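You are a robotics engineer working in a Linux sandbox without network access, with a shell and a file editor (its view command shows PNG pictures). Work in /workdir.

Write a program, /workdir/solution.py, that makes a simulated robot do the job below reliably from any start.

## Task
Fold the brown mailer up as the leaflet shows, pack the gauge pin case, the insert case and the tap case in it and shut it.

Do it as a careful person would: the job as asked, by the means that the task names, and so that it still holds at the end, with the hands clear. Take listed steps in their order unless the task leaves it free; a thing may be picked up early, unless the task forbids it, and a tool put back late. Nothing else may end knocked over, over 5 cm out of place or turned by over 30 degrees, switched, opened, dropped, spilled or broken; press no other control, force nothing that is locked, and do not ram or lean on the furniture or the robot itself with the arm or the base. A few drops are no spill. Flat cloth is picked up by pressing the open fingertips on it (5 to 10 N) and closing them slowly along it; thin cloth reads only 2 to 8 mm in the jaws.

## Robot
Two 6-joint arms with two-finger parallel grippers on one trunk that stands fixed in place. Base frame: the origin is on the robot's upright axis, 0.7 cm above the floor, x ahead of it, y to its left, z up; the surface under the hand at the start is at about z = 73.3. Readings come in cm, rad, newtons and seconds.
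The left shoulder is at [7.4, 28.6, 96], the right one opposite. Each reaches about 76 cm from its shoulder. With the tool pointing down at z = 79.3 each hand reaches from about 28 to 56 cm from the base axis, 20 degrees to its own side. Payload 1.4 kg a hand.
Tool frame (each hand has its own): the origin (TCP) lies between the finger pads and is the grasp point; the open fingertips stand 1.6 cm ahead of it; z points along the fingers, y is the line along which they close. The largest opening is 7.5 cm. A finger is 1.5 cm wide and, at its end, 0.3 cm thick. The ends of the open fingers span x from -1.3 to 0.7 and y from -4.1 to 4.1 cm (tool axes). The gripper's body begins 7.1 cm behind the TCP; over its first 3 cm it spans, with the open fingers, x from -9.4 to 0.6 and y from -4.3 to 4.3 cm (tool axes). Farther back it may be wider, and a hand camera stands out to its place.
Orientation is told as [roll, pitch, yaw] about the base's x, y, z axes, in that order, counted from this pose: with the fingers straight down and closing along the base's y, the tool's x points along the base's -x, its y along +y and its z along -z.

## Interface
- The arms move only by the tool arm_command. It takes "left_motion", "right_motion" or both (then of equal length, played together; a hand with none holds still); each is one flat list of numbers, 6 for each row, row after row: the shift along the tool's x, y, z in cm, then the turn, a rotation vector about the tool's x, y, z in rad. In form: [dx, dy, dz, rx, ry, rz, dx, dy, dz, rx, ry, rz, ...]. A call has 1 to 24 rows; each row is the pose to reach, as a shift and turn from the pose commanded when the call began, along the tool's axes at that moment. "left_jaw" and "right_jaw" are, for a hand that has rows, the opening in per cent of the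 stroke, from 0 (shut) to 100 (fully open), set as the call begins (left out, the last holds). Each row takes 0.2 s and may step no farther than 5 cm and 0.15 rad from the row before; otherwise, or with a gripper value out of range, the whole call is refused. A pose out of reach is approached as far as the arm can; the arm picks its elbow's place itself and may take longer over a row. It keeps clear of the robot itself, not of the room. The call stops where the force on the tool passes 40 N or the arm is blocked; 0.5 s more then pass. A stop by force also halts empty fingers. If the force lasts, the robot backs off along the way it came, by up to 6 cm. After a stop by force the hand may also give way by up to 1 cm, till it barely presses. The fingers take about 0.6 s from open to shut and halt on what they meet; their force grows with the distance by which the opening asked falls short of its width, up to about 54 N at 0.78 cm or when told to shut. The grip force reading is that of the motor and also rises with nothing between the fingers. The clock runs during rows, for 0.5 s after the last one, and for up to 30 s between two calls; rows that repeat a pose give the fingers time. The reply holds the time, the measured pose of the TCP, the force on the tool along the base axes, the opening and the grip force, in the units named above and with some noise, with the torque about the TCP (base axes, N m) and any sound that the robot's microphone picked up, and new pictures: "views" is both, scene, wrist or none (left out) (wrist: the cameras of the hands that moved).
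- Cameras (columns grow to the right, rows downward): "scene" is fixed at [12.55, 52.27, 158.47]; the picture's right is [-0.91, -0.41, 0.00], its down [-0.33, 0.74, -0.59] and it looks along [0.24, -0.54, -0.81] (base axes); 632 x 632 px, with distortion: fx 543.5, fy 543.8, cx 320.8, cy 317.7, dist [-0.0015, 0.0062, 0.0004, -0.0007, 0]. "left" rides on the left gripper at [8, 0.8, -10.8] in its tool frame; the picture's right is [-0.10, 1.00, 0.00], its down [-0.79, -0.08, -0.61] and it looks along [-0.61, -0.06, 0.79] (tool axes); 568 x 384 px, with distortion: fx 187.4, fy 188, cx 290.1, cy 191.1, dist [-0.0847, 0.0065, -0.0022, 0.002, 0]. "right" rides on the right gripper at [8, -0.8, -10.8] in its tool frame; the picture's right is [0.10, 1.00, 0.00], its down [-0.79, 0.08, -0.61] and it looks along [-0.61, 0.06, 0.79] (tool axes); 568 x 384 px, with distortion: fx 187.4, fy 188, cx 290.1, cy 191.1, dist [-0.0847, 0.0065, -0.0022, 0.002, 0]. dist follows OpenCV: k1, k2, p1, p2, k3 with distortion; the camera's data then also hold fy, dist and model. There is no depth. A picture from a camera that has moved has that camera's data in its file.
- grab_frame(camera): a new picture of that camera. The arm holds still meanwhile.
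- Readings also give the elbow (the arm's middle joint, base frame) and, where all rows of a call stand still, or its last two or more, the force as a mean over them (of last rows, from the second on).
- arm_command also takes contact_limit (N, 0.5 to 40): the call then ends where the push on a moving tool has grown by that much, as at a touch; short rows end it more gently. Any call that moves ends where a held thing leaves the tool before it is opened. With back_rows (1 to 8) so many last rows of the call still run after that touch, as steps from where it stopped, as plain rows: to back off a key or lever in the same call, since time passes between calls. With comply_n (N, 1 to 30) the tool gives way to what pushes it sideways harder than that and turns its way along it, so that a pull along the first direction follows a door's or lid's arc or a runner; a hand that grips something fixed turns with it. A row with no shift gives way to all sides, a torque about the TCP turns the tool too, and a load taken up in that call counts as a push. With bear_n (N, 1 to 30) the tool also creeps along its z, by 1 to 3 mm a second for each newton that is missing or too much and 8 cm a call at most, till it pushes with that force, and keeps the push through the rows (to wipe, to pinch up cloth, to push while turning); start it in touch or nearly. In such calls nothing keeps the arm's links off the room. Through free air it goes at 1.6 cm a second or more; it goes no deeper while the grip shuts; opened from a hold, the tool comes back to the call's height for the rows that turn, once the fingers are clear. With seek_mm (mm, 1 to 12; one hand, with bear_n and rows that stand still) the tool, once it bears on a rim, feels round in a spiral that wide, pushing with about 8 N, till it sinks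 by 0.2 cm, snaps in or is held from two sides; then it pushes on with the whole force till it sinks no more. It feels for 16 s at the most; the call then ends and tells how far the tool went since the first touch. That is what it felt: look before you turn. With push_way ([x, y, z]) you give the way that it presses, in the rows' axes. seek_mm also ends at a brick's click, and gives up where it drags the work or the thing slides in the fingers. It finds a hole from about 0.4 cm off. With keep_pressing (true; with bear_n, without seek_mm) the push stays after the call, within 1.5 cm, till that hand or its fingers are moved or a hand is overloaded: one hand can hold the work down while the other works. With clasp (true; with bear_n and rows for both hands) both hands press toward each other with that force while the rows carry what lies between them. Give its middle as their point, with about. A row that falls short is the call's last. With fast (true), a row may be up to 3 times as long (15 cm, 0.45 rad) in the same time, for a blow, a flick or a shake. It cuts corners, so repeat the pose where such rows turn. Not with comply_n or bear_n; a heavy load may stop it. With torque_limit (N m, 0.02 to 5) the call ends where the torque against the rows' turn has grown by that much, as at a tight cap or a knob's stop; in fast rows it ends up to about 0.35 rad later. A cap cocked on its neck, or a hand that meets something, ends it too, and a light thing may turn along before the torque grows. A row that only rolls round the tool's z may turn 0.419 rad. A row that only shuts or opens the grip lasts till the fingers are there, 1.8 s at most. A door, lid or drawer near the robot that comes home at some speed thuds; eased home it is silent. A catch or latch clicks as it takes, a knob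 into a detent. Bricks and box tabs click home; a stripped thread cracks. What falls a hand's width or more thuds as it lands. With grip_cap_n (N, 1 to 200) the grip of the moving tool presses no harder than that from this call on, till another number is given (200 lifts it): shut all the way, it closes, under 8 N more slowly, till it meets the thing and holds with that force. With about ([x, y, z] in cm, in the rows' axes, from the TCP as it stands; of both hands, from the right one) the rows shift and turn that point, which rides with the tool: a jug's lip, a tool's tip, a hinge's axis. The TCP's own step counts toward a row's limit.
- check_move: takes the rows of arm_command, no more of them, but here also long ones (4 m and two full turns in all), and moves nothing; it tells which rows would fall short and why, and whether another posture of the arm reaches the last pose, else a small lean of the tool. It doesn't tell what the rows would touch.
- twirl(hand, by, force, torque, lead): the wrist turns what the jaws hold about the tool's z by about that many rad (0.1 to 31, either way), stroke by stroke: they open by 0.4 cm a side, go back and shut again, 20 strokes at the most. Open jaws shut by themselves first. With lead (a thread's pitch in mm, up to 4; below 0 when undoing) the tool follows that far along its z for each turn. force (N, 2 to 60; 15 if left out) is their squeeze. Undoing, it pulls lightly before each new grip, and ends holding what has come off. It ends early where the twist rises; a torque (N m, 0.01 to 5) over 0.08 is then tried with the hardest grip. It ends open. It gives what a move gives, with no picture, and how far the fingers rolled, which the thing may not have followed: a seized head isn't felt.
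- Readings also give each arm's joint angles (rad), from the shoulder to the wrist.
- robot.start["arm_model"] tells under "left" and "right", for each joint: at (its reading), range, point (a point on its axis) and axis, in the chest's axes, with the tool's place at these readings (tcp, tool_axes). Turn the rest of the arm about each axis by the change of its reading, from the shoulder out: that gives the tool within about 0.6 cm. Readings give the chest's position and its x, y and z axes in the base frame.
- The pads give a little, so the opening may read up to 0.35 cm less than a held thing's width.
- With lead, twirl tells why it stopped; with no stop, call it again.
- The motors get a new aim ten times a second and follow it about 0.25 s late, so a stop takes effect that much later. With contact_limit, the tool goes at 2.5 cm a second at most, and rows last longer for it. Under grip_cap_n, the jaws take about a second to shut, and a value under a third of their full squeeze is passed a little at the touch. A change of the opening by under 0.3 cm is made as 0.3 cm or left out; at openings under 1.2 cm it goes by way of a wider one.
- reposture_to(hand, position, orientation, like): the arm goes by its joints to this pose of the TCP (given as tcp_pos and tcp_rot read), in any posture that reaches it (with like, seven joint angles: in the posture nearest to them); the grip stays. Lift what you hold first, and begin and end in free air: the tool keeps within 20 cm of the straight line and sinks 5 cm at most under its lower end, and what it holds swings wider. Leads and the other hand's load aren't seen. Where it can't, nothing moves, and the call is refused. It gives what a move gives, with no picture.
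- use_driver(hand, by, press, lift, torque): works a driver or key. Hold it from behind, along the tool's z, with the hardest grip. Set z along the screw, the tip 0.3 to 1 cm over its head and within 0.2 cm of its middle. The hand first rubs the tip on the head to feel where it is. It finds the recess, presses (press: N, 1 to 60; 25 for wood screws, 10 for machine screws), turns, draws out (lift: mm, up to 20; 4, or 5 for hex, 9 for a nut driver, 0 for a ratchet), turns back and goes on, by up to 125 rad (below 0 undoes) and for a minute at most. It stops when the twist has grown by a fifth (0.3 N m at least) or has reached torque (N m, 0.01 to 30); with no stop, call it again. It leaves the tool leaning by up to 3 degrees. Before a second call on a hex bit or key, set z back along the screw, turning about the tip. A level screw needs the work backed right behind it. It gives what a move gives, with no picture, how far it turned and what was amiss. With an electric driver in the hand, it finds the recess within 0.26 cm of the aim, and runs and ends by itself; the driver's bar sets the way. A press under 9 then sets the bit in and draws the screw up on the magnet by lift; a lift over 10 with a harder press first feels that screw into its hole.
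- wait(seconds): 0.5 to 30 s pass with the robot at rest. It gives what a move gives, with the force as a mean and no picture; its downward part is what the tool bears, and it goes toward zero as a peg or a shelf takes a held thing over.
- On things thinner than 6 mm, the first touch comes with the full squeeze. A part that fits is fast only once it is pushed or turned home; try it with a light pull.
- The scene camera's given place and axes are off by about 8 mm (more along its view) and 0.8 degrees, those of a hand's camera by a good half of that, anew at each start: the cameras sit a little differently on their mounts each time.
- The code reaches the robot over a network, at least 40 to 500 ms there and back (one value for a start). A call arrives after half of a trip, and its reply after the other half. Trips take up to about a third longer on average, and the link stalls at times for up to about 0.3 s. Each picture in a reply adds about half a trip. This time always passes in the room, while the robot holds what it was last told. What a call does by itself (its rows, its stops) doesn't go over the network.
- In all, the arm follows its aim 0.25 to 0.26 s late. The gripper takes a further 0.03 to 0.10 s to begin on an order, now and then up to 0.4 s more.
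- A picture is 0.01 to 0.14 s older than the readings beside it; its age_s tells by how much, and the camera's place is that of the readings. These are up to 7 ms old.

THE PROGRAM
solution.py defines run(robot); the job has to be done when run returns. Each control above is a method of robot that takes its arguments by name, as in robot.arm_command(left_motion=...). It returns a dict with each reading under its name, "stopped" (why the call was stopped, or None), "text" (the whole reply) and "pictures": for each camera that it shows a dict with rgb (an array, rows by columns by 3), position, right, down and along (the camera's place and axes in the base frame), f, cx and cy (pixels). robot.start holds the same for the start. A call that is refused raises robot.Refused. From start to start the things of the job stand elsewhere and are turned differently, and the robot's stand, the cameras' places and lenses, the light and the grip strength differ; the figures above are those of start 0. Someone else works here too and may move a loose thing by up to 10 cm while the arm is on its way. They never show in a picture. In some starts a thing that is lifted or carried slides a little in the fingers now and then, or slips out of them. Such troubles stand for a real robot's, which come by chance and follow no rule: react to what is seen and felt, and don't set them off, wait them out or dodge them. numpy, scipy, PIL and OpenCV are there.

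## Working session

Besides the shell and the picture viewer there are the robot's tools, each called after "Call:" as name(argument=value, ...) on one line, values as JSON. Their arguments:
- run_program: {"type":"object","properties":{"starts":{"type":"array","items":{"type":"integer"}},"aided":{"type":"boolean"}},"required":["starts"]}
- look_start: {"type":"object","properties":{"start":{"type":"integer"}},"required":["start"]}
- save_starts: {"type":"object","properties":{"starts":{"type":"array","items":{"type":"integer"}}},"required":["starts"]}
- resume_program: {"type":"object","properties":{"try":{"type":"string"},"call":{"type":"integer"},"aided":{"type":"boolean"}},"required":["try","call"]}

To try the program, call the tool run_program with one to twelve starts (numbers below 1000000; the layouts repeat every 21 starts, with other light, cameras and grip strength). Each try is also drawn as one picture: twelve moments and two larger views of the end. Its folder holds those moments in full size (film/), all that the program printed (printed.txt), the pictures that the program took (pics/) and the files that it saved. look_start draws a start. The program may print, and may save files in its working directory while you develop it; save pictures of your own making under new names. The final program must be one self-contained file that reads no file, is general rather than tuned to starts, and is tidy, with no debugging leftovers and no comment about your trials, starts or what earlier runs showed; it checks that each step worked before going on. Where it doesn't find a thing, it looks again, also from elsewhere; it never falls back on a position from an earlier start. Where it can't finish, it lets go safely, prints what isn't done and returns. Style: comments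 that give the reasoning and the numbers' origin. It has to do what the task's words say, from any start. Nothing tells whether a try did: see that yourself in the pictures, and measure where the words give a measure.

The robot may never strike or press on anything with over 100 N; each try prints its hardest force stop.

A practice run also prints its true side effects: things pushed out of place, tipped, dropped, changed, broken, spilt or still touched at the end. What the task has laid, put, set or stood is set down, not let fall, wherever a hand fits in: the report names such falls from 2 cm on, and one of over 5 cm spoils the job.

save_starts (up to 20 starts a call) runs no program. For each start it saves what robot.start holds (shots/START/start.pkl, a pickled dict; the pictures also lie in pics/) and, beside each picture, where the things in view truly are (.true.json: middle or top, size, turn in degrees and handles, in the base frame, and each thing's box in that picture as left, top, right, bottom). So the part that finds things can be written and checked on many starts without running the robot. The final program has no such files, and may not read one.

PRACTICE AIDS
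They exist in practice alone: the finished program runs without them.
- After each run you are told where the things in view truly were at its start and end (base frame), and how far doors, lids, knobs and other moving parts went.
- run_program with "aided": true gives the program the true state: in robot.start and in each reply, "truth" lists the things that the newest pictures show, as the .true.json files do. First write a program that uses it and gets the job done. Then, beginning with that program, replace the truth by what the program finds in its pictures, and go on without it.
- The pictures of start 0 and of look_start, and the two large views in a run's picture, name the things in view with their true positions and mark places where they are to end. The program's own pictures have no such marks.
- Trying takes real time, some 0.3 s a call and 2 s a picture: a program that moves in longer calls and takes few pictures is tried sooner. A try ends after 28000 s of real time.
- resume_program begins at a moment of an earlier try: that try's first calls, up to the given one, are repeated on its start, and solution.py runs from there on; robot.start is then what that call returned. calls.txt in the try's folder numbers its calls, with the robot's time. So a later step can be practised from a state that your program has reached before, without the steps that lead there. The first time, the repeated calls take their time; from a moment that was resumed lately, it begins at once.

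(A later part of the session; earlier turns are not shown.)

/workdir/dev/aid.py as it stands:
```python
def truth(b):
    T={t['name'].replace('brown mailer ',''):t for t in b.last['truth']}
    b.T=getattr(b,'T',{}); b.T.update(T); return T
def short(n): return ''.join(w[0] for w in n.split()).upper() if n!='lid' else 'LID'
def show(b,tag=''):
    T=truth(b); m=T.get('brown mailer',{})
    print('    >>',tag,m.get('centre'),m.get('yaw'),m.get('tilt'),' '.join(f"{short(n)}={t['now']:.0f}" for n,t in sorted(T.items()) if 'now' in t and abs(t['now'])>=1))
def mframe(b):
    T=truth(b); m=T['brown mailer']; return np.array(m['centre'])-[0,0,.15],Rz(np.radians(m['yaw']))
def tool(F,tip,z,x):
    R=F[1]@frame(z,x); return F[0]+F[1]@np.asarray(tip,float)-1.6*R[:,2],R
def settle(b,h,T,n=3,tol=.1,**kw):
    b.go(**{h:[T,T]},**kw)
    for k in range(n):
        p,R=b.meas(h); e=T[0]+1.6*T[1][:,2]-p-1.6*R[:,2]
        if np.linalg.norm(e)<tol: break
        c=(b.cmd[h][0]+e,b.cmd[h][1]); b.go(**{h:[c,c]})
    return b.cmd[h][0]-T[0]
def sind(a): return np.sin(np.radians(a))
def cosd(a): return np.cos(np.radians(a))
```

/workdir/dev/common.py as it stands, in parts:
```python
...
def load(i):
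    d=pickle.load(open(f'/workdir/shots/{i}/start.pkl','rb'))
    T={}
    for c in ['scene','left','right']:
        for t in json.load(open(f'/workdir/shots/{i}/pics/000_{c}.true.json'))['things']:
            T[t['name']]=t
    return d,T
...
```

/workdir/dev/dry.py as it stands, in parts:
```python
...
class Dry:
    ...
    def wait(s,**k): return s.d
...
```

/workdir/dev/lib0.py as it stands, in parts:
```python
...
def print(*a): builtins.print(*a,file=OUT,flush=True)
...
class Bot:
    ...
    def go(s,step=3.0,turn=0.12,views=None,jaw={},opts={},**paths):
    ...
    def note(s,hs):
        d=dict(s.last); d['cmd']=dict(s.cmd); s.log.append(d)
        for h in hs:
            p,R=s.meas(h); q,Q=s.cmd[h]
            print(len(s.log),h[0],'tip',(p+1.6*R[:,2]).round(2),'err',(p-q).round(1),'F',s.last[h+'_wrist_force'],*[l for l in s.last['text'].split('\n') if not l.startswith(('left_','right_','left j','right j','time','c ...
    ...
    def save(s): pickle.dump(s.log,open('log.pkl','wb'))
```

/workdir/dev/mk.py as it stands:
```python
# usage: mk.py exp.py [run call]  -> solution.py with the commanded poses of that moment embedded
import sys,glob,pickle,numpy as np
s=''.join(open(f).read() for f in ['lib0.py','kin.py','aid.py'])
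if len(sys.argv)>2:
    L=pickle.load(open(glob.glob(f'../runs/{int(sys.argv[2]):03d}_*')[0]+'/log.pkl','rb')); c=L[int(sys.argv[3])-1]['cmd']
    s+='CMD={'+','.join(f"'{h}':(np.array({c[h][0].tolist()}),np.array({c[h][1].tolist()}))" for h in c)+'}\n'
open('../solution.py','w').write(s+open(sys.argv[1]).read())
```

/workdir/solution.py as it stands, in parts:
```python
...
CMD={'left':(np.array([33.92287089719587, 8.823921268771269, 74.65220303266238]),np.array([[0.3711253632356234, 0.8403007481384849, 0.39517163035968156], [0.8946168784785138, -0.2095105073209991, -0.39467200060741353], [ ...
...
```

```bash
cd /workdir && cat dev/geo.py dev/vis0.py dev/pnp.py dev/e5.py dev/common.py dev/out.sh dev/mont.py dev/dry.py
```

```text
def boxv(x,y,z): return np.array([[a,b,c] for a in x for b in y for c in z],float)
def cylv(a,b,r,n=12):
    a=np.array(a,float);b=np.array(b,float); z=unit(b-a); R=frame(z,np.eye(3)[np.argmin(abs(z))])
    c=np.array([[np.cos(t),np.sin(t),0] for t in np.arange(n)*2*np.pi/n])*r@R.T
    return np.r_[a+c,b+c]
# finger sections: z, xmin, xmax, thickness
FS=[(1.6,-.45,.55,.2),(1.3,-.8,.6,.32),(-.8,-2.8,.6,.65),(-3.2,-5.6,.6,1.5),(-5,-9.2,.6,2.2),(-6.5,-9.4,.6,2.2)]
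def finger_parts(s):
    return [np.r_[boxv(a[1:3],(0,s*a[3]),[a[0]]),boxv(b[1:3],(0,s*b[3]),[b[0]])] for a,b in zip(FS,FS[1:])]
def hand_parts(h):
    s=SIDE[h]; Rc=frame([-.61,-.06*s,.79],[-.1*s,1,0]); c=np.array([8,.8*s,-10.8])
    return [boxv((-9.4,.6),(-4.3,4.3),(-8.7,-6.8)),cylv([-4.4,0,-8.5],[-4.4,0,-19.5],2.9),cylv([-2,0,-12.5],c-1.2*Rc[:,2],.65,4),boxv((-1.1,1.1),(-1.1,1.1),(-2.3,-.1))@Rc.T+c,boxv((-9.4,-7.3),(-1.5,1.5),(-11.5,-8.7))]
def arm_parts(h,q,w):
    p1,p2,p3,W,o=fk(h,q,True); p,R=fk(h,q); n=np.cross(o,unit(W-p3))
    f=unit(p3-p2); u=np.cross(f,n); u*=np.sign(u[2]); k=p2+6*(np.cos(.24)*u+np.sin(.24)*f)
    P=[cylv(p1,p2,3.1),cylv(p2-4.3*n,p2+4.3*n,3.3),np.r_[cylv(p2-4.3*n,p2+4.3*n,3.3),cylv(k-4*n,k+4*n,2.5)],cylv(k,p3,3.0),cylv(p3-3.4*n,p3+3.4*n,3),cylv(W+3*o,W+9*o,2.9),cylv(p3,W+4*o,2.2)]
    P+=[v@R.T+p for v in hand_parts(h)]
    for s in (1,-1): P+=[(v+[0,s*w/2,0])@R.T+p for v in finger_parts(s)]
    return P
CHEST=boxv((-10,14),(-42,42),(84.5,89.3))
HALF=0.15
def mirror(P): return [(-x,y) for x,y in P][::-1]
def flip(P): return [(x,-y) for x,y in P][::-1]
def both(P): return P+mirror(P)
EAR=[(9.5,5.68),(14.2,5.68),(14.5,6.0),(14.5,9.6),(12.0,10.9),(9.5,11.1)]
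SHAPES={
 'floor':(None,None,both([(9.8,-5.4),(9.8,5.4)])),
 'front':('floor',(0,-5.4),both([(0.55,-10.25),(0.95,-10.65),(1.1,-11.2),(9.5,-11.2),(9.5,-5.4)])),
 'back':('floor',(0,5.4),both([(9.5,5.4),(9.5,11.2)])),
 'lid':('back',(0,11.2),both([(8.7,11.2),(8.7,21.7)])),
 'tuck':('lid',(0,21.7),both([(8.35,21.7),(8.2,25.1),(7.9,26.0),(7.3,26.65),(6.4,26.9)])),
}
for side,s in (('right',1),('left',-1)):
    m=(lambda P:P) if s>0 else mirror
    SHAPES[side+' front ear']=('front',(9.5*s,0),m(flip(EAR)))
    SHAPES[side+' back ear']=('back',(9.5*s,0),m(EAR))
    SHAPES[side+' outer']=('floor',(9.8*s,0),m([(9.8,-5.5),(15.6,-5.5),(15.6,5.5),(9.8,5.5)]))
    SHAPES[side+' top']=(side+' outer',(15.6*s,0),m([(15.6,-5.2),(16.3,-5.2),(16.3,5.2),(15.6,5.2)]))
    SHAPES[side+' inner']=(side+' top',(16.3*s,0),m([(16.3,-5.15),(21.95,-4.8),(21.95,-3.7),(22.25,-3.6),(22.25,-2.1),(21.95,-2.0),(21.95,2.0),(22.25,2.1),(22.25,3.6),(21.95,3.7),(21.95,4.8),(16.3,5.15)]))
    SHAPES[side+' wing']=('lid',(8.7*s,0),m([(8.7,11.5),(10.4,12.1),(11.7,13.2),(12.9,14.8),(13.6,16.3),(13.6,19.3),(8.7,21.1)]))
PANELS=list(SHAPES)
class Camera:
    def __init__(s,pic):
        s.p=np.array(pic['position'],float); s.R=np.array([pic['right'],pic['down'],pic['along']],float).T
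        s.f=np.array([pic['f'],pic['fy']]); s.c=np.array([pic['cx'],pic['cy']]); s.dist=np.array(pic['dist'],float); s.rgb=pic['rgb']
    def project(s,P):
        q=(np.asarray(P,float)-s.p)@s.R; z=np.maximum(q[...,2],.05); x=q[...,0]/z; y=q[...,1]/z
        k1,k2,p1,p2,_=s.dist; r2=x*x+y*y; g=1+k1*r2+k2*r2*r2
        return np.stack([x*g+2*p1*x*y+p2*(r2+2*x*x),y*g+p1*(r2+2*y*y)+2*p2*x*y],-1)*s.f+s.c
def sample(img,uv):
    uv=np.clip(uv,-9,3000).astype(np.float32); sh=uv.shape[:-1]; uv=uv.reshape(len(uv),-1,2)
    return cv2.remap(img,uv[...,0],uv[...,1],cv2.INTER_LINEAR).reshape(sh+img.shape[2:])
def brownness(rgb):
    f=cv2.GaussianBlur(rgb.astype(np.float32),(0,0),.7)
    return (f[...,0]-f[...,2])/(f.sum(-1)+30),f.mean(-1)
exec(open('lib0.py').read().replace("def print(","def print_(")); exec(open('kin.py').read()); exec(open('vis0.py').read())
import copy,sys,glob
from PIL import Image
from scipy.optimize import least_squares
def flat_edges():
    P=[];N=[]
    for n,(_,_,poly) in SHAPES.items():
        poly=np.array(poly)
        for a,b in zip(poly,np.roll(poly,-1,0)):
            L=np.linalg.norm(b-a); t=(b-a)/L; nn=np.array([t[1],-t[0]])
            for u in np.arange(.25,L-.1,.5):
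                p=a+t*u
                if all(cv2.pointPolygonTest(np.float32(q[2]),tuple(p+.45*nn),False)<0 for q in SHAPES.values()): P.append(p);N.append(nn)
    return np.c_[P,np.zeros(len(P))],np.c_[N,np.zeros(len(P))]
EP,EN=flat_edges()
def moved(cam,x):
    c=copy.copy(cam); piv=cam.p+cam.R[:,2]*14; R=rv(x[3:]); c.p=piv+R@(cam.p-piv)+x[:3]; c.R=R@cam.R; return c
def fit(cam,c,Rm):
    br,lum=brownness(cam.rgb); P0=EP@Rm.T+c; N=EN@Rm.T; T=np.cross(UP,N); x=np.zeros(6)
    for W in (30,30,20,12,8,5,4,4):
        cm=moved(cam,x); u=cm.project(P0); t=cm.project(P0+.05*T)-u; n=np.c_[t[:,1],-t[:,0]]; n/=np.linalg.norm(n,axis=1)[:,None]+1e-9
        n*=np.sign(((cm.project(P0+.05*N)-u)*n).sum(1))[:,None]
        P=P0+HALF*UP*np.sign(((cm.project(P0+.05*UP)-u)*n).sum(1))[:,None]; u=cm.project(P)
        s=np.arange(-W,W+.1,.5); uv=u[:,None]+s[None,:,None]*n[:,None]
        b=sample(br,uv); l=sample(lum,uv); g=(b[:,:-4]-b[:,4:])*(np.minimum(l[:,:-4],l[:,4:])>60)
        k=g.argmax(1); i=np.arange(len(k)); ok=(g.max(1)>.04)&(l[i,np.minimum(k+10,len(s)-1)]>80)
        m=u+s[k+2][:,None]*n
        if ok.sum()<30: return None
        r=least_squares(lambda x:np.r_[((moved(cam,x).project(P[ok])-m[ok])*n[ok]).sum(1),x[:3],x[3:]*10],x,loss='cauchy',f_scale=W/6); x=r.x
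    return x,moved(cam,x),P,ok,np.median(abs(r.fun))
if __name__=='__main__':
  ims=[]
  for run in sys.argv[1:]:
    L=pickle.load(open(glob.glob(f'../runs/{int(run):03d}_*')[0]+'/log.pkl','rb'))
    for i,d in enumerate(L):
        for h,pic in d.get('pictures',{}).items():
            m=[t for t in d['truth'] if t['name']=='brown mailer']
            if h=='scene' or not m: continue
            r=fit(Camera(pic),np.array(m[0]['centre']),Rz(np.radians(m[0]['yaw'])))
            if r is None: continue
            x,cm,P,ok,e=r
            print(run,i+1,h[0],np.array(d[h+'_tcp_pos']).round(0),np.delete(d[h+'_joint angles'],2).round(1),'dp',x[:3],'dr',np.degrees(x[3:]).round(1),ok.sum(),round(e,2),d[h+'_wrist_force'])
            im=pic['rgb'].copy()
            for u,o in zip(cm.project(P),ok):
                if abs(u).max()<2000: cv2.circle(im,tuple(np.round(u).astype(int)),0,(255,0,0) if o else (0,0,255),-1)
            ims.append(im)
  Image.fromarray(np.vstack([np.hstack([ims[0],ims[len(ims)//3]]),np.hstack([ims[2*len(ims)//3],ims[-1]])])).save('../tmp/a.png')
def run(robot):
    b=Bot(robot); b.cmd=CMD
    try:
        F=mframe(b); x=[-1,0,0]
        b.go(right=[(b.cmd['right'][0]+[0,0,10],None),([40,-22,86],None)])
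        def at(a,r=2.5,dz=0,dy=0): return tool(F,[-5,-5.4-r*cosd(a)+dy,.15+r*sind(a)+dz],[0,cosd(a),-sind(a)],x)
        def tq(): print('       T',b.last['left_torque'],b.last['left_gripper_width'],np.degrees(logr(b.meas('left')[1]@b.cmd['left'][1].T)))
        b.go(left=tool(F,[-5,-7.5,-.5],[0,cosd(45),-sind(45)],x),step=.5,views='both',jaw={'left':70}); show(b)
        b.go(left=tool(F,[-5,-7.5,-.3],[0,cosd(45),-sind(45)],x),step=.5,views='both',jaw={'left':40}); show(b)
        b.go(left=[at(45,dz=-1)]*3,step=.5,views='both',jaw={'left':0}); show(b); tq()
        for top in (60,90,110,125):
            for a in (top-15,top):
                b.go(left=at(a,dz=-1),step=.5,turn=.05,views='scene',jaw={'left':0}); show(b,a); tq()
            b.go(left=at(top-10,dz=0),step=.5,turn=.05,views='scene'); show(b,'back10'); tq()
            b.go(left=[at(top-10,dz=.3)]*4,views='both',jaw={'left':70}); show(b,'open'); tq()
            if top in (90,125):
                b.last=robot.wait(seconds=20); b.note([]); b.go(left=b.cmd['left'],views='scene'); show(b,'waited')
            F=mframe(b)
    finally: b.save()
import json, pickle, numpy as np, cv2
from PIL import Image
np.set_printoptions(precision=2,suppress=True,linewidth=200)
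def load(i):
    d=pickle.load(open(f'/workdir/shots/{i}/start.pkl','rb'))
    T={}
    for c in ['scene','left','right']:
        for t in json.load(open(f'/workdir/shots/{i}/pics/000_{c}.true.json'))['things']:
            T[t['name']]=t
    return d,T
def project(cam,P):
    P=np.asarray(P,float)
    R=np.array([cam['right'],cam['down'],cam['along']],float)
    q=(P-np.asarray(cam['position']))@R.T
    x=q[...,0]/q[...,2]; y=q[...,1]/q[...,2]
    k1,k2,p1,p2,k3=cam['dist']; r2=x*x+y*y
    s=1+k1*r2+k2*r2*r2+k3*r2**3
    xd=x*s+2*p1*x*y+p2*(r2+2*x*x); yd=y*s+p1*(r2+2*y*y)+2*p2*x*y
    return np.stack([cam['f']*xd+cam['cx'],cam['fy']*yd+cam['cy']],-1)
def Rz(a):
    return np.array([[np.cos(a),-np.sin(a),0],[np.sin(a),np.cos(a),0],[0,0,1]])
cd /workdir; d=$(ls -d runs/* | tail -1); echo $d; cat $d/out.txt; ls $d/pics | grep png | sed 's/_\(.\).*/\1/' | tr '\n' ' '; date
import sys,glob
from PIL import Image, ImageDraw
import numpy as np
# usage: mont.py run cols item item ...   item = 012_left or 012_scene
run=glob.glob(f'/workdir/runs/{int(sys.argv[1]):03d}_*')[0]; cols=int(sys.argv[2]); ims=[]
for n in sys.argv[3:]:
    f=glob.glob(f'{run}/pics/{int(n[:-1]):03d}_{n[-1]}*.png')[0]
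    im=Image.open(f).convert('RGB'); im=Image.fromarray((255*(np.array(im)/255)**.8).astype('uint8')); ImageDraw.Draw(im).text((3,3),n,fill='yellow'); ims.append(im)
w=max(i.width for i in ims); rows=[ims[k:k+cols] for k in range(0,len(ims),cols)]
W=Image.new('RGB',(w*cols,sum(max(i.height for i in r) for r in rows))); y=0
for r in rows:
    for k,i in enumerate(r): W.paste(i,(k*w,y))
    y+=max(i.height for i in r)
W.save('/workdir/tmp/a.png')
import sys,runpy,copy,os
from common import *
from scipy.spatial.transform import Rotation as Rot
g=runpy.run_path('/workdir/solution.py'); os.chdir('/workdir/tmp')
class Dry:
    def __init__(s,i,pose):
        s.start,T=load(i); s.start['truth']=list(T.values()); s.d=dict(s.start); s.pose=pose; s.n=0
    def arm_command(s,**k):
        d=dict(s.d); s.n+=1
        for h in ('left','right'):
            if h+'_motion' in k:
                m=np.array(k[h+'_motion'][-6:]); R=g['rpy'](d[h+'_tcp_rot'])
                d[h+'_tcp_pos']=d[h+'_tcp_pos']+R@m[:3]; d[h+'_tcp_rot']=Rot.from_matrix(R@g['rv'](m[3:])@g['R0']).as_euler('xyz')
        if s.n>=s.pose[3]:
            d['truth']=copy.deepcopy(d['truth']); d['truth'][0]['centre'][:2]=s.pose[:2]; d['truth'][0]['yaw']=s.pose[2]
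        s.d=d; return d
    def wait(s,**k): return s.d
    grab_frame=wait
g['run'](Dry(int(sys.argv[1]),[float(a) for a in sys.argv[2:]]))
```

View /workdir/start0/pics/000_scene.png

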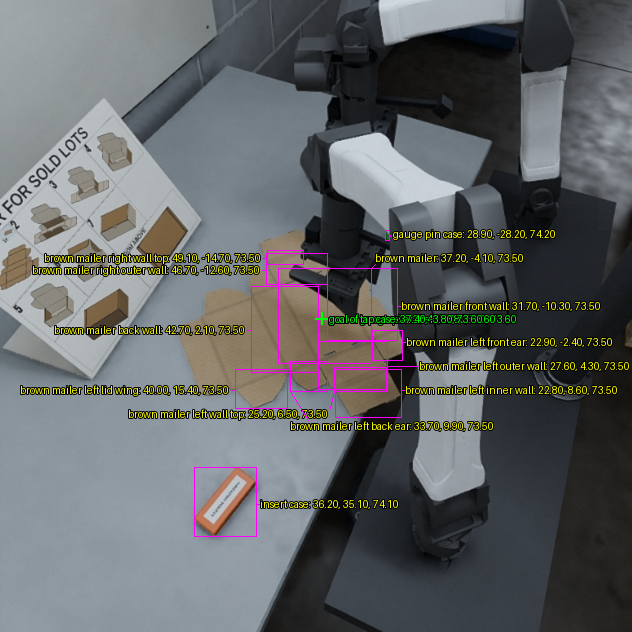

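```bash
cd /workdir && tail -3 runs/010_start14/calls.txt | cut -c1-200; tail -8 runs/010_start14/out.txt; python3 -c "
import pickle
L=pickle.load(open('runs/010_start14/log.pkl','rb'));print(len(L))
for t in L[-1]['truth'][:4]: print(t)
print(L[-1]['text'])
"; cd dev; sh out.sh | tail -2
```

```text
29 97.9 s arm_command
30 100.0 s arm_command
31 102.1 s arm_command
    >> 110 [42.7, -1.9, 74.6] -106.0 0 FW=109 LBE=1
       T [-0.05, -0.15, 0.11] 0.26 [ 0.43 -2.35  0.58]
17 l tip [39.79  5.13 78.74] err [0.3 0.1 1.7] F [6.0, -5.6, 7.7]
    >> back10 [42.5, -1.8, 74.6] -107.0 0 FW=101 LBE=1
       T [0.23, -0.03, -0.02] 0.26 [ 0.66 -0.59 -0.2 ]
18 l tip [39.47  5.19 78.01] err [-0.1  0.1  0.7] F [-2.8, 1.0, 0.7]
    >> open [43.6, -2.2, 74.6] -109.0 0 FW=58 LBE=1
       T [0.06, 0.01, 0.04] 5.29 [ 0.45 -0.47 -0.09]
18
{'name': 'brown mailer', 'centre': [43.6, -2.2, 74.6], 'size': [19.6, 10.8, 0.3], 'yaw': -109.0, 'tilt': 0, 'foot_top_z': [74.5, 74.8]}
{'name': 'gauge pin case', 'centre': [39.8, -37.7, 75.3], 'size': [7.4, 4.4, 1.7], 'yaw': 148.0, 'tilt': 0, 'foot_top_z': [74.5, 76.2]}
{'name': 'brown mailer inside', 'top': [44.0, -2.3, 74.8], 'size': [15.2, 8.1], 'yaw': -109.0}
{'name': 'insert case', 'centre': [55.3, 27.9, 75.3], 'size': [9.8, 4.0, 1.6], 'yaw': -166.0, 'tilt': 0, 'foot_top_z': [74.5, 76.1]}
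time_s: 102.1
left_tcp_pos: [39.72, 5.1, 79.59]
left_tcp_rot: [-0.169, 0.01, -1.869]
left_wrist_force: [-2.8, 1.0, 0.7]
left_mean force: [-2.56, 2.04, 1.29]
left_torque: [0.06, 0.01, 0.04]
left_gripper_width: 5.29
left_grasp_force: 0.4
left_joint angles: [0.709, 0.951, 0.0, 1.187, 1.164, 1.513, -1.164]
left_elbow: [23.81, 14.7, 111.3]
right_tcp_pos: [40.25, -22.2, 85.68]
right_tcp_rot: [0.004, -0.51, 1.316]
right_wrist_force: [4.3, -0.3, -0.9]
right_mean force: [4.3, 0.41, -1.25]
right_torque: [-0.05, -0.04, -0.07]
right_gripper_width: 0.0
right_grasp_force: 37.0
right_joint angles: [0.11, 0.295, 0.0, 1.997, 0.658, 1.096, -1.161]
right_elbow: [15.6, -28.89, 121.29]
left joints allow a turn about the tool's z of: [0.873, -3.316]
chest position: [0.0, 0.0, 95.99]
chest axes: [[1.0, 0.0, 0.0], [0.0, 1.0, 0.0], [0.0, 0.0, 1.0]]
       T [0.06, 0.01, 0.04] 5.29 [ 0.45 -0.47 -0.09]
019l 019s 021l 021s 022l 022s 023l 023s 024s 025s 026s 027l 027s 028s 029s 030s 031l 031s 034s 035s 036s 037s 038l 038s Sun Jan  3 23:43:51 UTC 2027
```

```bash
cd /workdir/dev && cat > e6.py <<'EOF'
def run(robot):
    b=Bot(robot); b.cmd=CMD
    try:
        F=mframe(b); x=[-1,0,0]
        def at(a,r=3,dz=0,dy=0): return tool(F,[-5,-5.4-r*cosd(a)+dy,.15+r*sind(a)+dz],[0,cosd(a),-sind(a)],x)
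        def tq(): print('       T',b.last['left_torque'],b.last['left_gripper_width'])
        b.go(left=[at(62,dz=.5)]*2,step=.5,turn=.08)
        b.go(left=[at(62,dz=.5)]*3,jaw={'left':0})
        b.go(left=at(106,dz=-1),step=.5,turn=.05,views='scene'); show(b,'106'); tq()
        b.last=robot.wait(seconds=25); b.note([]); tq()
        b.go(left=at(85,dz=0),step=.5,turn=.05,views='scene'); show(b,'85'); tq()
        b.go(left=at(65,dz=0),step=.5,turn=.05,views='scene'); show(b,'65'); tq()
        b.go(left=[at(65,dz=.3)]*4,views='scene',jaw={'left':70}); show(b,'open'); tq()
        b.go(left=at(65,r=9))
        F=mframe(b)
        H=lambda z:tool(F,[1,9.5,z],[-sind(30),0,-cosd(30)],[1,0,0])
        b.go(right=[H(6)]); settle(b,'right',H(1)); b.go(right=H(-3.5),step=.5)
        P=lambda a,r=4.6,d=.5:tool(F,[-2.5,-5.4-r*cosd(a)-d*sind(a),.15+r*sind(a)-d*cosd(a)],[sind(30),.5*max(cosd(a),0),-cosd(30)],x)
        b.go(left=[P(45,9),P(40,6.5),P(45,5)],jaw={'left':0},step=1,views='both'); show(b)
        for a in (70,95,120,140,160,180):
            b.go(left=[P(a-12),P(a)],step=.4,views='scene'); show(b,a)
        F=mframe(b)
        b.go(left=[P(180,d=-1.5)],step=.4,views='both'); show(b,'press')
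        b.go(left=[P(a,r=4.8) for a in range(170,60,-20)],step=.6,views='both'); show(b,'released')
    finally: b.save()
EOF
python3 mk.py e6.py 10 18 && python3 dry.py 14 43.6 -2.2 -109 0; tail -3 ../tmp/out.txt
```

```text
Traceback (most recent call last):
  File "/workdir/dev/dry.py", line 19, in <module>
    g['run'](Dry(int(sys.argv[1]),[float(a) for a in sys.argv[2:]]))
    ~~~~~~~~^^^^^^^^^^^^^^^^^^^^^^^^^^^^^^^^^^^^^^^^^^^^^^^^^^^^^^^^
  File "/workdir/solution.py", line 112, in run
    b.go(left=at(106,dz=-1),step=.5,turn=.05,views='scene'); show(b,'106'); tq()
    ~~~~^^^^^^^^^^^^^^^^^^^^^^^^^^^^^^^^^^^^^^^^^^^^^^^^^^^
  File "/workdir/solution.py", line 32, in go
    if ik(h,*o)[1]<0: raise RuntimeError(f'unreachable {h} {o[0]} {ik(h,*o)}')
                      ^^^^^^^^^^^^^^^^^^^^^^^^^^^^^^^^^^^^^^^^^^^^^^^^^^^^^^^^
RuntimeError: unreachable left [44.42  3.04 78.09] (array([ 0.67,  1.46,  0.24,  1.66,  1.49, -1.24]), np.float64(-0.12038903740760887))
tail: cannot open '../tmp/out.txt' for reading: No such file or directory
```

```bash
cd /workdir/dev && sed -i 's/\[0,cosd(a),-sind(a)\],x)/[.4,cosd(a),-sind(a)],x)/' e6.py && python3 mk.py e6.py 10 18 && python3 dry.py 14 43.6 -2.2 -109 0 2>&1 | tail -1; tail -3 out.txt
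```

```text
RuntimeError: unreachable right [56.51  3.17 75.51] (array([ 0.53,  1.52,  0.24,  0.97,  1.24, -0.64]), np.float64(-0.021949881416410476))
8 l tip [ 26.6    5.81 104.9 ] err [-13.4  -0.4  22. ] F [0.1, 0.1, -0.4]
9 r tip [ 42.35 -34.24  83.42] err [ -9.6 -27.2   3.2] F [0.3, -0.4, -1.1]
10 r tip [ 39.84 -34.2   79.1 ] err [-12.2 -27.2   3.9] F [0.3, -0.4, -1.1]
```

```bash
cd /workdir/dev && sed -i "s/s.d=dict(s.start); s.pose=pose; s.n=0/s.pose=pose; s.n=0\n        for h,(p,R) in g.get('CMD',{}).items(): s.start[h+'_tcp_pos']=p; s.start[h+'_tcp_rot']=Rot.from_matrix(R@g['R0']).as_euler('xyz')\n        if pose[3]==0: s.start['truth'][0]['centre'][:2]=pose[:2]; s.start['truth'][0]['yaw']=pose[2]\n        s.d=dict(s.start)/" dry.py && python3 dry.py 14 43.6 -2.2 -109 0 2>&1 | tail -1; tail -3 out.txt
```

```text
    >> press [43.6, -2.2, 74.6] -109.0 0 
20 l tip [37.31  2.61 78.94] err [ 0. -0.  0.] F [0.1, 0.1, -0.4]
    >> released [43.6, -2.2, 74.6] -109.0 0 
```

Call:
resume_program(try="010_start14", call=31, aided=true)

```text
start 14: the program ran to its end; ended at 186 s after 23 calls; force stops 0; side effects: lot mailer back is still touched; picture: runs/011_start14/film.png
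truly, at the start (base frame, cm): brown mailer middle [46.9, -3.1, 74.6], turned -109.0 degrees; gauge pin case middle [39.8, -37.7, 75.3], turned 148.0 degrees; brown mailer inside top [47.3, -3.3, 74.8], turned -109.0 degrees; insert case middle [55.3, 27.9, 75.3], turned -166.0 degrees; tap case middle [50.8, -49.3, 75.3], turned 100.0 degrees; brown mailer right inner wall middle [40.6, -21.2, 74.6], turned to 0.0 degrees (shut 90.0, open 0.0); brown mailer right wall top middle [41.6, -18.2, 74.6], turned to 0.0 degrees (shut 90.0, open 0.0); brown mailer right front ear middle [35.3, -11.6, 74.6], turned to -0.0 degrees (shut 90.0, open 0.0); brown mailer right outer wall middle [42.7, -15.2, 74.6], turned to -0.0 degrees (shut 90.0, open 0.0); brown mailer front wall middle [39.1, -0.4, 74.6], turned to 0.0 degrees (shut 90.0, open 0.0); brown mailer left front ear middle [43.1, 10.8, 74.6], turned to -0.0 degrees (shut 90.0, open 0.0); brown mailer right back ear middle [50.7, -17.0, 74.6], turned to 0.0 degrees (shut 90.0, open 0.0); brown mailer left outer wall middle [51.1, 8.9, 74.6], turned to -0.0 degrees (shut 90.0, open 0.0); brown mailer left wall top middle [52.2, 12.0, 74.6], turned to 0.0 degrees (shut 90.0, open 0.0); brown mailer right lid wing middle [58.9, -18.8, 74.6], turned to 0.0 degrees (shut 90.0, open 0.0); brown mailer left inner wall middle [53.2, 15.0, 74.6], turned to 0.0 degrees (shut 90.0, open 0.0)
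truly, at the end (base frame, cm): brown mailer middle [47.1, -1.6, 74.6], turned -112.0 degrees; gauge pin case middle [39.8, -37.7, 75.3], turned 148.0 degrees; brown mailer inside top [47.5, -1.7, 74.8], turned -112.0 degrees; insert case middle [55.3, 27.9, 75.3], turned -166.0 degrees; tap case middle [50.8, -49.3, 75.3], turned 100.0 degrees; brown mailer back wall middle [54.8, -4.8, 74.6], turned to 0.2 degrees (shut 90.0, open 0.0); brown mailer front wall middle [41.1, 0.9, 77.3], turned to 68.1 degrees (shut 90.0, open 0.0); brown mailer lid middle [62.3, -7.9, 74.6], turned to 0.1 degrees (shut 90.0, open 0.0); brown mailer left front ear middle [45.7, 11.8, 77.2], turned to 0.0 degrees (shut 90.0, open 0.0); brown mailer right back ear middle [50.1, -15.7, 74.6], turned to 0.2 degrees (shut 90.0, open 0.0); brown mailer right lid wing middle [58.2, -17.9, 74.6], turned to 0.1 degrees (shut 90.0, open 0.0); brown mailer left back ear middle [59.2, 6.3, 74.7], turned to 1.3 degrees (shut 90.0, open 0.0); brown mailer right outer wall middle [42.2, -13.4, 74.6], turned to 0.0 degrees (shut 90.0, open 0.0); brown mailer left outer wall middle [52.0, 10.2, 74.6], turned to 0.0 degrees (shut 90.0, open 0.0); brown mailer left lid wing middle [66.5, 2.1, 74.7], turned to 0.9 degrees (shut 90.0, open 0.0); brown mailer right front ear middle [36.6, -10.1, 77.2], turned to 0.1 degrees (shut 90.0, open 0.0)
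truly, parts that move: brown mailer right inner wall turns from 90 (shut) to 0 (open) degrees: 0 at the start, 0 to 0 on the way, 0 at the end; brown mailer right wall top turns from 90 (shut) to 0 (open) degrees: 0 at the start, 0 to 0 on the way, 0 at the end; brown mailer right front ear turns from 90 (shut) to 0 (open) degrees: -0 at the start, -0 to 0.1 on the way, 0.1 at the end; brown mailer right outer wall turns from 90 (shut) to 0 (open) degrees: -0 at the start, -0 to 0.2 on the way, 0 at the end; brown mailer front wall turns from 90 (shut) to 0 (open) degrees: 0 at the start, 0 to 118.3 on the way, 68.1 at the end; brown mailer left front ear turns from 90 (shut) to 0 (open) degrees: -0 at the start, -0 to -0 on the way, 0 at the end; brown mailer right back ear turns from 90 (shut) to 0 (open) degrees: 0 at the start, 0 to 0.2 on the way, 0.2 at the end; brown mailer left outer wall turns from 90 (shut) to 0 (open) degrees: -0 at the start, -0 to 1 on the way, 0 at the end
```

```bash
cd /workdir/dev && sh out.sh
```

```text
runs/011_start14
1 l tip [38.46  5.2  76.97] err [-0.3  0.4 -0.7] F [2.5, -3.0, -2.4]
2 l tip [39.1   4.72 77.67] err [ 0.3 -0.  -0.1] F [2.5, -3.3, -0.2]
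3 l tip [41.87  3.63 77.26] err [ 0.9 -0.4  0.8] F [-6.5, 3.2, 2.3]
    >> 106 [44.8, -3.0, 74.7] -109.0 0 FW=103 LBE=1
       T [0.09, -0.25, 0.03] 0.22
       T [0.11, -0.25, 0.03] 0.22
5 l tip [40.29  4.26 77.5 ] err [ 0.4 -0.1 -0.1] F [6.3, -1.6, 0.4]
    >> 85 [43.8, -2.5, 74.8] -110.0 1 FW=85 LBE=1 LOW=1
       T [0.07, -0.06, -0.13] 0.22
6 l tip [39.32  4.55 77.35] err [ 0.4 -0.1  0. ] F [3.7, -1.5, 1.5]
    >> 65 [43.6, -2.4, 74.6] -111.0 0 FW=66 LBE=1
       T [0.17, -0.02, -0.11] 0.22
7 l tip [38.89  4.91 77.02] err [-0.   0.2 -0.6] F [1.6, -1.3, -2.5]
    >> open [43.6, -2.4, 74.6] -110.0 0 FW=58 LBE=1
       T [-0.05, -0.14, -0.04] 5.22
8 l tip [37.61  4.72 83.17] err [ 1.1 -0.8  0.4] F [4.0, -2.2, -0.6]
9 r tip [52.59 -6.45 81.13] err [0.4 0.1 0.7] F [-7.8, -3.0, 0.3]
10 r tip [52.46 -6.56 76.54] err [0.3 0.  1.1] F [1.3, -0.6, 1.4]
11 r tip [52.35 -6.38 75.75] err [0.4 0.2 1.4] F [1.1, 0.2, 2.1]
12 r tip [52.25 -6.44 75.49] err [0.5 0.4 1.4] F [0.7, 0.0, 3.2]
13 r tip [52.28 -6.51 75.5 ] err [0.6 0.4 1.5] F [1.6, -0.2, 3.1]
14 r tip [52.91 -6.03 74.93] err [0.7 0.5 3.9] F [-9.9, -4.9, 11.8]
15 l tip [35.72  3.21 78.22] err [-0.   0.1  0.4] F [-3.9, 3.3, 1.8]
    >>  [44.4, -1.9, 74.6] -110.0 0 FW=58 LBE=1 LLW=1
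16 l tip [37.27  2.66 78.91] err [-0.2  0.2  0.2] F [-6.6, 2.3, 1.3]
    >> 70 [44.6, -1.8, 74.6] -110.0 0 FW=62 LBE=1 LLW=1
17 l tip [38.56  2.23 79.46] err [-0.7  0.4  0.2] F [-7.1, 3.1, 0.3]
    >> 95 [44.6, -1.8, 74.6] -110.0 0 FW=78 LBE=1 LLW=1
18 l tip [40.19  1.6  79.61] err [-0.9  0.4  0.8] F [-8.2, 3.9, 3.9]
    >> 120 [44.6, -1.8, 74.6] -110.0 0 FW=95 LBE=1 LLW=1
19 l tip [40.89  1.22 78.7 ] err [-1.5  0.5  0.8] F [-9.7, 4.3, 3.7]
    >> 140 [44.7, -1.8, 74.6] -110.0 0 FW=105 LBE=1 LLW=1
20 l tip [41.25  1.05 77.58] err [-2.   0.6  0.9] F [-10.2, 4.4, 3.0]
    >> 160 [45.2, -1.8, 74.6] -110.0 0 FW=109 LBE=1 LLW=1
21 l tip [41.03  1.   76.29] err [-2.6  0.7  1.2] F [-9.1, 4.6, 6.4]
    >> 180 [45.3, -1.8, 74.6] -110.0 0 FW=114 LBE=1
22 l tip [41.72  1.16 75.22] err [-3.5  0.3  2.1] F [-12.2, 5.0, 7.6]
    >> press [46.3, -1.8, 74.6] -110.0 0 FW=118 LBE=1
23 l tip [38.5   3.52 78.15] err [-0.5  0.4 -0.8] F [5.9, -2.0, -1.3]
    >> released [47.1, -1.6, 74.6] -112.0 0 FW=68 LBE=1
046l 046s 050s 053s 054s 055s 064l 064s 065s 066s 067s 068s 069s 070s 071l 071s 072l 072s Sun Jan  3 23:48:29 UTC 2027
```

```bash
cd /workdir/dev && cat > e7.py <<'EOF'
def run(robot):
    b=Bot(robot); b.cmd=CMD
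    try:
        F=mframe(b); x=[-1,0,0]
        P=lambda a,r=4.6,d=.5:tool(F,[-2.5,-5.4-r*cosd(a)-d*sind(a),.15+r*sind(a)-d*cosd(a)],[sind(30),.5*max(cosd(a),0),-cosd(30)],x)
        a=95
        for top in (135,150,165,180):
            for k in range(9):
                F=mframe(b); a=b.T['front wall']['now']
                if a>top-4: break
                n=min(top,a+25); b.go(left=[P((a+n)/2,r=5,d=-2),P(n,r=5,d=-2.5-.3*k)],step=.6,views='scene'); show(b,n)
            b.go(left=[P(t,r=4.8) for t in np.arange(a,50,-20)],step=.8,views='both'); show(b,'released')
    finally: b.save()
EOF
python3 mk.py e7.py 11 18
```

```text
(no output)
```

Call:
resume_program(try="011_start14", call=49, aided=true)

```text
start 14: the program ran to its end; ended at 266 s after 28 calls; force stops 0; side effects: lot mailer back is still touched; picture: runs/012_start14/film.png
truly, at the start (base frame, cm): brown mailer middle [46.9, -3.1, 74.6], turned -109.0 degrees; gauge pin case middle [39.8, -37.7, 75.3], turned 148.0 degrees; brown mailer inside top [47.3, -3.3, 74.8], turned -109.0 degrees; insert case middle [55.3, 27.9, 75.3], turned -166.0 degrees; tap case middle [50.8, -49.3, 75.3], turned 100.0 degrees; brown mailer right inner wall middle [40.6, -21.2, 74.6], turned to 0.0 degrees (shut 90.0, open 0.0); brown mailer right wall top middle [41.6, -18.2, 74.6], turned to 0.0 degrees (shut 90.0, open 0.0); brown mailer right front ear middle [35.3, -11.6, 74.6], turned to -0.0 degrees (shut 90.0, open 0.0); brown mailer right outer wall middle [42.7, -15.2, 74.6], turned to -0.0 degrees (shut 90.0, open 0.0); brown mailer front wall middle [39.1, -0.4, 74.6], turned to 0.0 degrees (shut 90.0, open 0.0); brown mailer left front ear middle [43.1, 10.8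, 74.6], turned to -0.0 degrees (shut 90.0, open 0.0); brown mailer right back ear middle [50.7, -17.0, 74.6], turned to 0.0 degrees (shut 90.0, open 0.0); brown mailer left outer wall middle [51.1, 8.9, 74.6], turned to -0.0 degrees (shut 90.0, open 0.0); brown mailer left wall top middle [52.2, 12.0, 74.6], turned to 0.0 degrees (shut 90.0, open 0.0); brown mailer right lid wing middle [58.9, -18.8, 74.6], turned to 0.0 degrees (shut 90.0, open 0.0); brown mailer left inner wall middle [53.2, 15.0, 74.6], turned to 0.0 degrees (shut 90.0, open 0.0)
truly, at the end (base frame, cm): brown mailer middle [46.3, -1.5, 74.6], turned -112.0 degrees; gauge pin case middle [39.8, -37.7, 75.3], turned 148.0 degrees; brown mailer inside top [46.7, -1.7, 74.8], turned -112.0 degrees; insert case middle [55.3, 27.9, 75.3], turned -166.0 degrees; tap case middle [50.8, -49.3, 75.3], turned 100.0 degrees; brown mailer back wall middle [54.1, -4.6, 74.6], turned to -0.0 degrees (shut 90.0, open 0.0); brown mailer front wall middle [41.7, 0.3, 77.5], turned to 97.5 degrees (shut 90.0, open 0.0); brown mailer left front ear middle [44.2, 11.3, 77.6], turned to -44.8 degrees (shut 90.0, open 0.0); brown mailer lid middle [61.6, -7.6, 74.6], turned to 0.1 degrees (shut 90.0, open 0.0); brown mailer right back ear middle [49.5, -15.6, 74.6], turned to 0.1 degrees (shut 90.0, open 0.0); brown mailer right lid wing middle [57.7, -17.7, 74.6], turned to 0.1 degrees (shut 90.0, open 0.0); brown mailer left outer wall middle [51.0, 10.3, 74.6], turned to 0.0 degrees (shut 90.0, open 0.0); brown mailer left back ear middle [58.3, 6.5, 74.7], turned to 1.3 degrees (shut 90.0, open 0.0); brown mailer right outer wall middle [41.6, -13.4, 74.6], turned to 0.0 degrees (shut 90.0, open 0.0); brown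 mailer left lid wing middle [65.7, 2.4, 74.6], turned to 0.9 degrees (shut 90.0, open 0.0); brown mailer right front ear middle [36.0, -9.4, 77.6], turned to -44.8 degrees (shut 90.0, open 0.0)
truly, parts that move: brown mailer right inner wall turns from 90 (shut) to 0 (open) degrees: 0 at the start, 0 to 0 on the way, 0 at the end; brown mailer right wall top turns from 90 (shut) to 0 (open) degrees: 0 at the start, 0 to 0 on the way, 0 at the end; brown mailer right front ear turns from 90 (shut) to 0 (open) degrees: -0 at the start, -78.2 to 0.1 on the way, -44.8 at the end; brown mailer right outer wall turns from 90 (shut) to 0 (open) degrees: -0 at the start, -0 to 0.1 on the way, 0 at the end; brown mailer front wall turns from 90 (shut) to 0 (open) degrees: 0 at the start, 0 to 162.6 on the way, 97.5 at the end; brown mailer left front ear turns from 90 (shut) to 0 (open) degrees: -0 at the start, -78.2 to -0 on the way, -44.8 at the end; brown mailer right back ear turns from 90 (shut) to 0 (open) degrees: 0 at the start, 0 to 0.1 on the way, 0.1 at the end; brown mailer left outer wall turns from 90 (shut) to 0 (open) degrees: -0 at the start, -0 to 1 on the way, 0 at the end
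```

```bash
cd /workdir/dev && sh out.sh
```

```text
runs/012_start14
1 l tip [42.5   1.33 78.56] err [-2.2  0.5  0.9] F [-10.8, 5.3, 3.2]
    >> 119.8 [45.6, -1.6, 74.6] -111.0 0 FW=114 LBE=1 LLW=1
2 l tip [44.15  1.13 77.55] err [-2.4  0.4  1.4] F [-12.3, 5.4, 5.2]
    >> 135 [46.3, -1.5, 74.6] -112.0 0 FW=135 LBE=1 LLW=1
3 l tip [38.47  4.49 77.33] err [-0.7  0.4 -0.9] F [5.8, -1.8, -1.8]
    >> released [46.3, -1.5, 74.6] -112.0 0 FW=73 LBE=1 LFE=-1
4 l tip [43.84  2.22 79.42] err [-1.3  0.5  0.2] F [-9.6, 3.4, 0.5]
    >> 97.7 [46.3, -1.5, 74.8] -112.0 2 BW=2 FW=113 LBE=1 LFE=-1
5 l tip [45.16  1.68 77.92] err [-2.2  0.9  1.9] F [-11.5, 7.1, 7.2]
    >> 138.3 [46.3, -1.5, 74.6] -112.0 0 FW=138 LBE=1 LFE=-3
6 l tip [45.26  1.49 77.64] err [-2.3  0.8  3.2] F [-11.7, 7.0, 12.5]
    >> 150 [46.3, -1.5, 74.6] -112.0 0 FW=142 LBE=1 LFE=-9
7 l tip [45.4   1.47 77.48] err [-2.3  0.9  3.3] F [-12.4, 6.6, 11.8]
    >> 150 [46.3, -1.5, 74.6] -112.0 0 FW=144 LBE=1 LFE=-16
8 l tip [45.48  1.42 77.37] err [-2.4  0.9  3.5] F [-12.7, 6.9, 12.0]
    >> 150 [46.3, -1.5, 74.6] -112.0 0 FW=146 LBE=1 LFE=-20
9 l tip [45.53  1.43 77.25] err [-2.4  0.9  3.6] F [-13.3, 7.7, 12.5]
    >> 150 [46.3, -1.5, 74.6] -112.0 0 FW=147 LBE=1 LFE=-25
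10 l tip [39.12  4.26 77.72] err [-0.9  0.5 -1.1] F [5.7, -1.5, -1.7]
    >> released [46.3, -1.5, 74.6] -112.0 0 FW=87 LBE=1 LFE=-11
11 l tip [44.55  1.86 78.77] err [-1.5  0.6  0.5] F [-11.7, 3.3, 1.8]
    >> 112.4 [46.3, -1.5, 74.7] -112.0 1 FW=126 LBE=1 LFE=-11
12 l tip [45.46  1.44 77.55] err [-2.   0.7  2.9] F [-11.6, 6.7, 9.8]
    >> 151.2 [46.3, -1.5, 74.6] -112.0 0 FW=144 LBE=1 LFE=-17
13 l tip [45.53  1.3  77.29] err [-1.8  0.6  4.4] F [-6.3, 5.3, 14.0]
    >> 165 [46.3, -1.5, 74.6] -112.0 0 FW=147 LBE=1 LFE=-24
14 l tip [45.57  1.17 77.14] err [-1.9  0.5  4.5] F [-12.5, 7.2, 15.6]
    >> 165 [46.3, -1.5, 74.6] -112.0 0 FW=149 LBE=1 LFE=-29
15 l tip [45.64  1.2  77.03] err [-1.9  0.5  4.7] F [-9.5, 6.9, 15.9]
    >> 165 [46.3, -1.5, 74.6] -112.0 0 FW=151 LBE=1 LFE=-36
16 l tip [45.73  1.13 76.82] err [-1.8  0.5  4.8] F [-11.7, 6.8, 15.6]
    >> 165 [46.3, -1.5, 74.6] -112.0 0 FW=154 LBE=1 LFE=-48
17 l tip [45.94  1.04 76.31] err [-1.7  0.4  4.5] F [-11.2, 7.8, 14.3]
    >> 165 [46.3, -1.5, 74.6] -112.0 0 FW=161 LBE=1 LFE=-71 RFE=-71
18 l tip [38.74  4.42 77.56] err [-0.9  0.5 -1. ] F [4.8, -0.9, -2.9]
    >> released [46.3, -1.5, 74.6] -112.0 0 FW=95 LBE=1 LFE=-38
19 l tip [45.32  1.5  78.19] err [-1.2  0.4  0.5] F [-10.5, 3.9, 2.0]
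    >> 120.3 [46.3, -1.5, 74.6] -112.0 0 FW=138 LBE=1 LFE=-38
20 l tip [45.96  1.09 77.  ] err [-1.4  0.3  3.6] F [-10.9, 6.0, 11.1]
    >> 163.4 [46.3, -1.5, 74.6] -112.0 0 FW=154 LBE=1 LFE=-48
21 l tip [46.11  0.9  76.35] err [-0.7 -0.   4.7] F [0.7, 2.3, 17.2]
    >> 179.1 [46.3, -1.5, 74.6] -112.0 0 FW=162 LBE=1 LFE=-74 RFE=-74
22 l tip [46.1   0.91 76.3 ] err [-0.7 -0.   5.1] F [1.3, 2.3, 17.8]
    >> 180 [46.3, -1.5, 74.6] -112.0 0 FW=162 LBE=1 LFE=-77 RFE=-77
23 l tip [46.1   0.89 76.28] err [-0.7 -0.   5.3] F [0.7, 4.6, 18.8]
    >> 180 [46.3, -1.5, 74.6] -112.0 0 FW=162 LBE=1 LFE=-78 RFE=-78
24 l tip [46.12  0.89 76.26] err [-0.7 -0.   5.6] F [2.7, 2.0, 20.1]
    >> 180 [46.3, -1.5, 74.6] -112.0 0 FW=163 LBE=1 LFE=-78 RFE=-78
25 l tip [46.11  0.9  76.24] err [-0.7 -0.   5.9] F [-6.5, 6.9, 20.2]
    >> 180 [46.3, -1.5, 74.6] -112.0 0 FW=162 LBE=1 LFE=-78 RFE=-78
26 l tip [46.12  0.9  76.23] err [-0.7 -0.   6.2] F [-2.7, 3.7, 20.3]
    >> 180 [46.3, -1.5, 74.6] -112.0 0 FW=162 LBE=1 LFE=-78 RFE=-78
27 l tip [46.12  0.89 76.21] err [-0.7 -0.   6.5] F [-3.9, 6.0, 21.4]
    >> 180 [46.3, -1.5, 74.6] -112.0 0 FW=163 LBE=1 LFE=-78 RFE=-78
28 l tip [38.96  4.34 77.78] err [-0.7  0.5 -0.8] F [5.2, -2.2, -2.0]
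    >> released [46.3, -1.5, 74.6] -112.0 0 FW=98 LBE=1 LFE=-45
072s 073s 074s 075l 075s 076s 077s 078s 079s 080s 081s 082l 082s 083s 084s 085s 086s 087s 088s 089s 090l 090s 091s 092s 093s 094s 095s 096s 097s 098s 099s 100l 100s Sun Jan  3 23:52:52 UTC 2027
```

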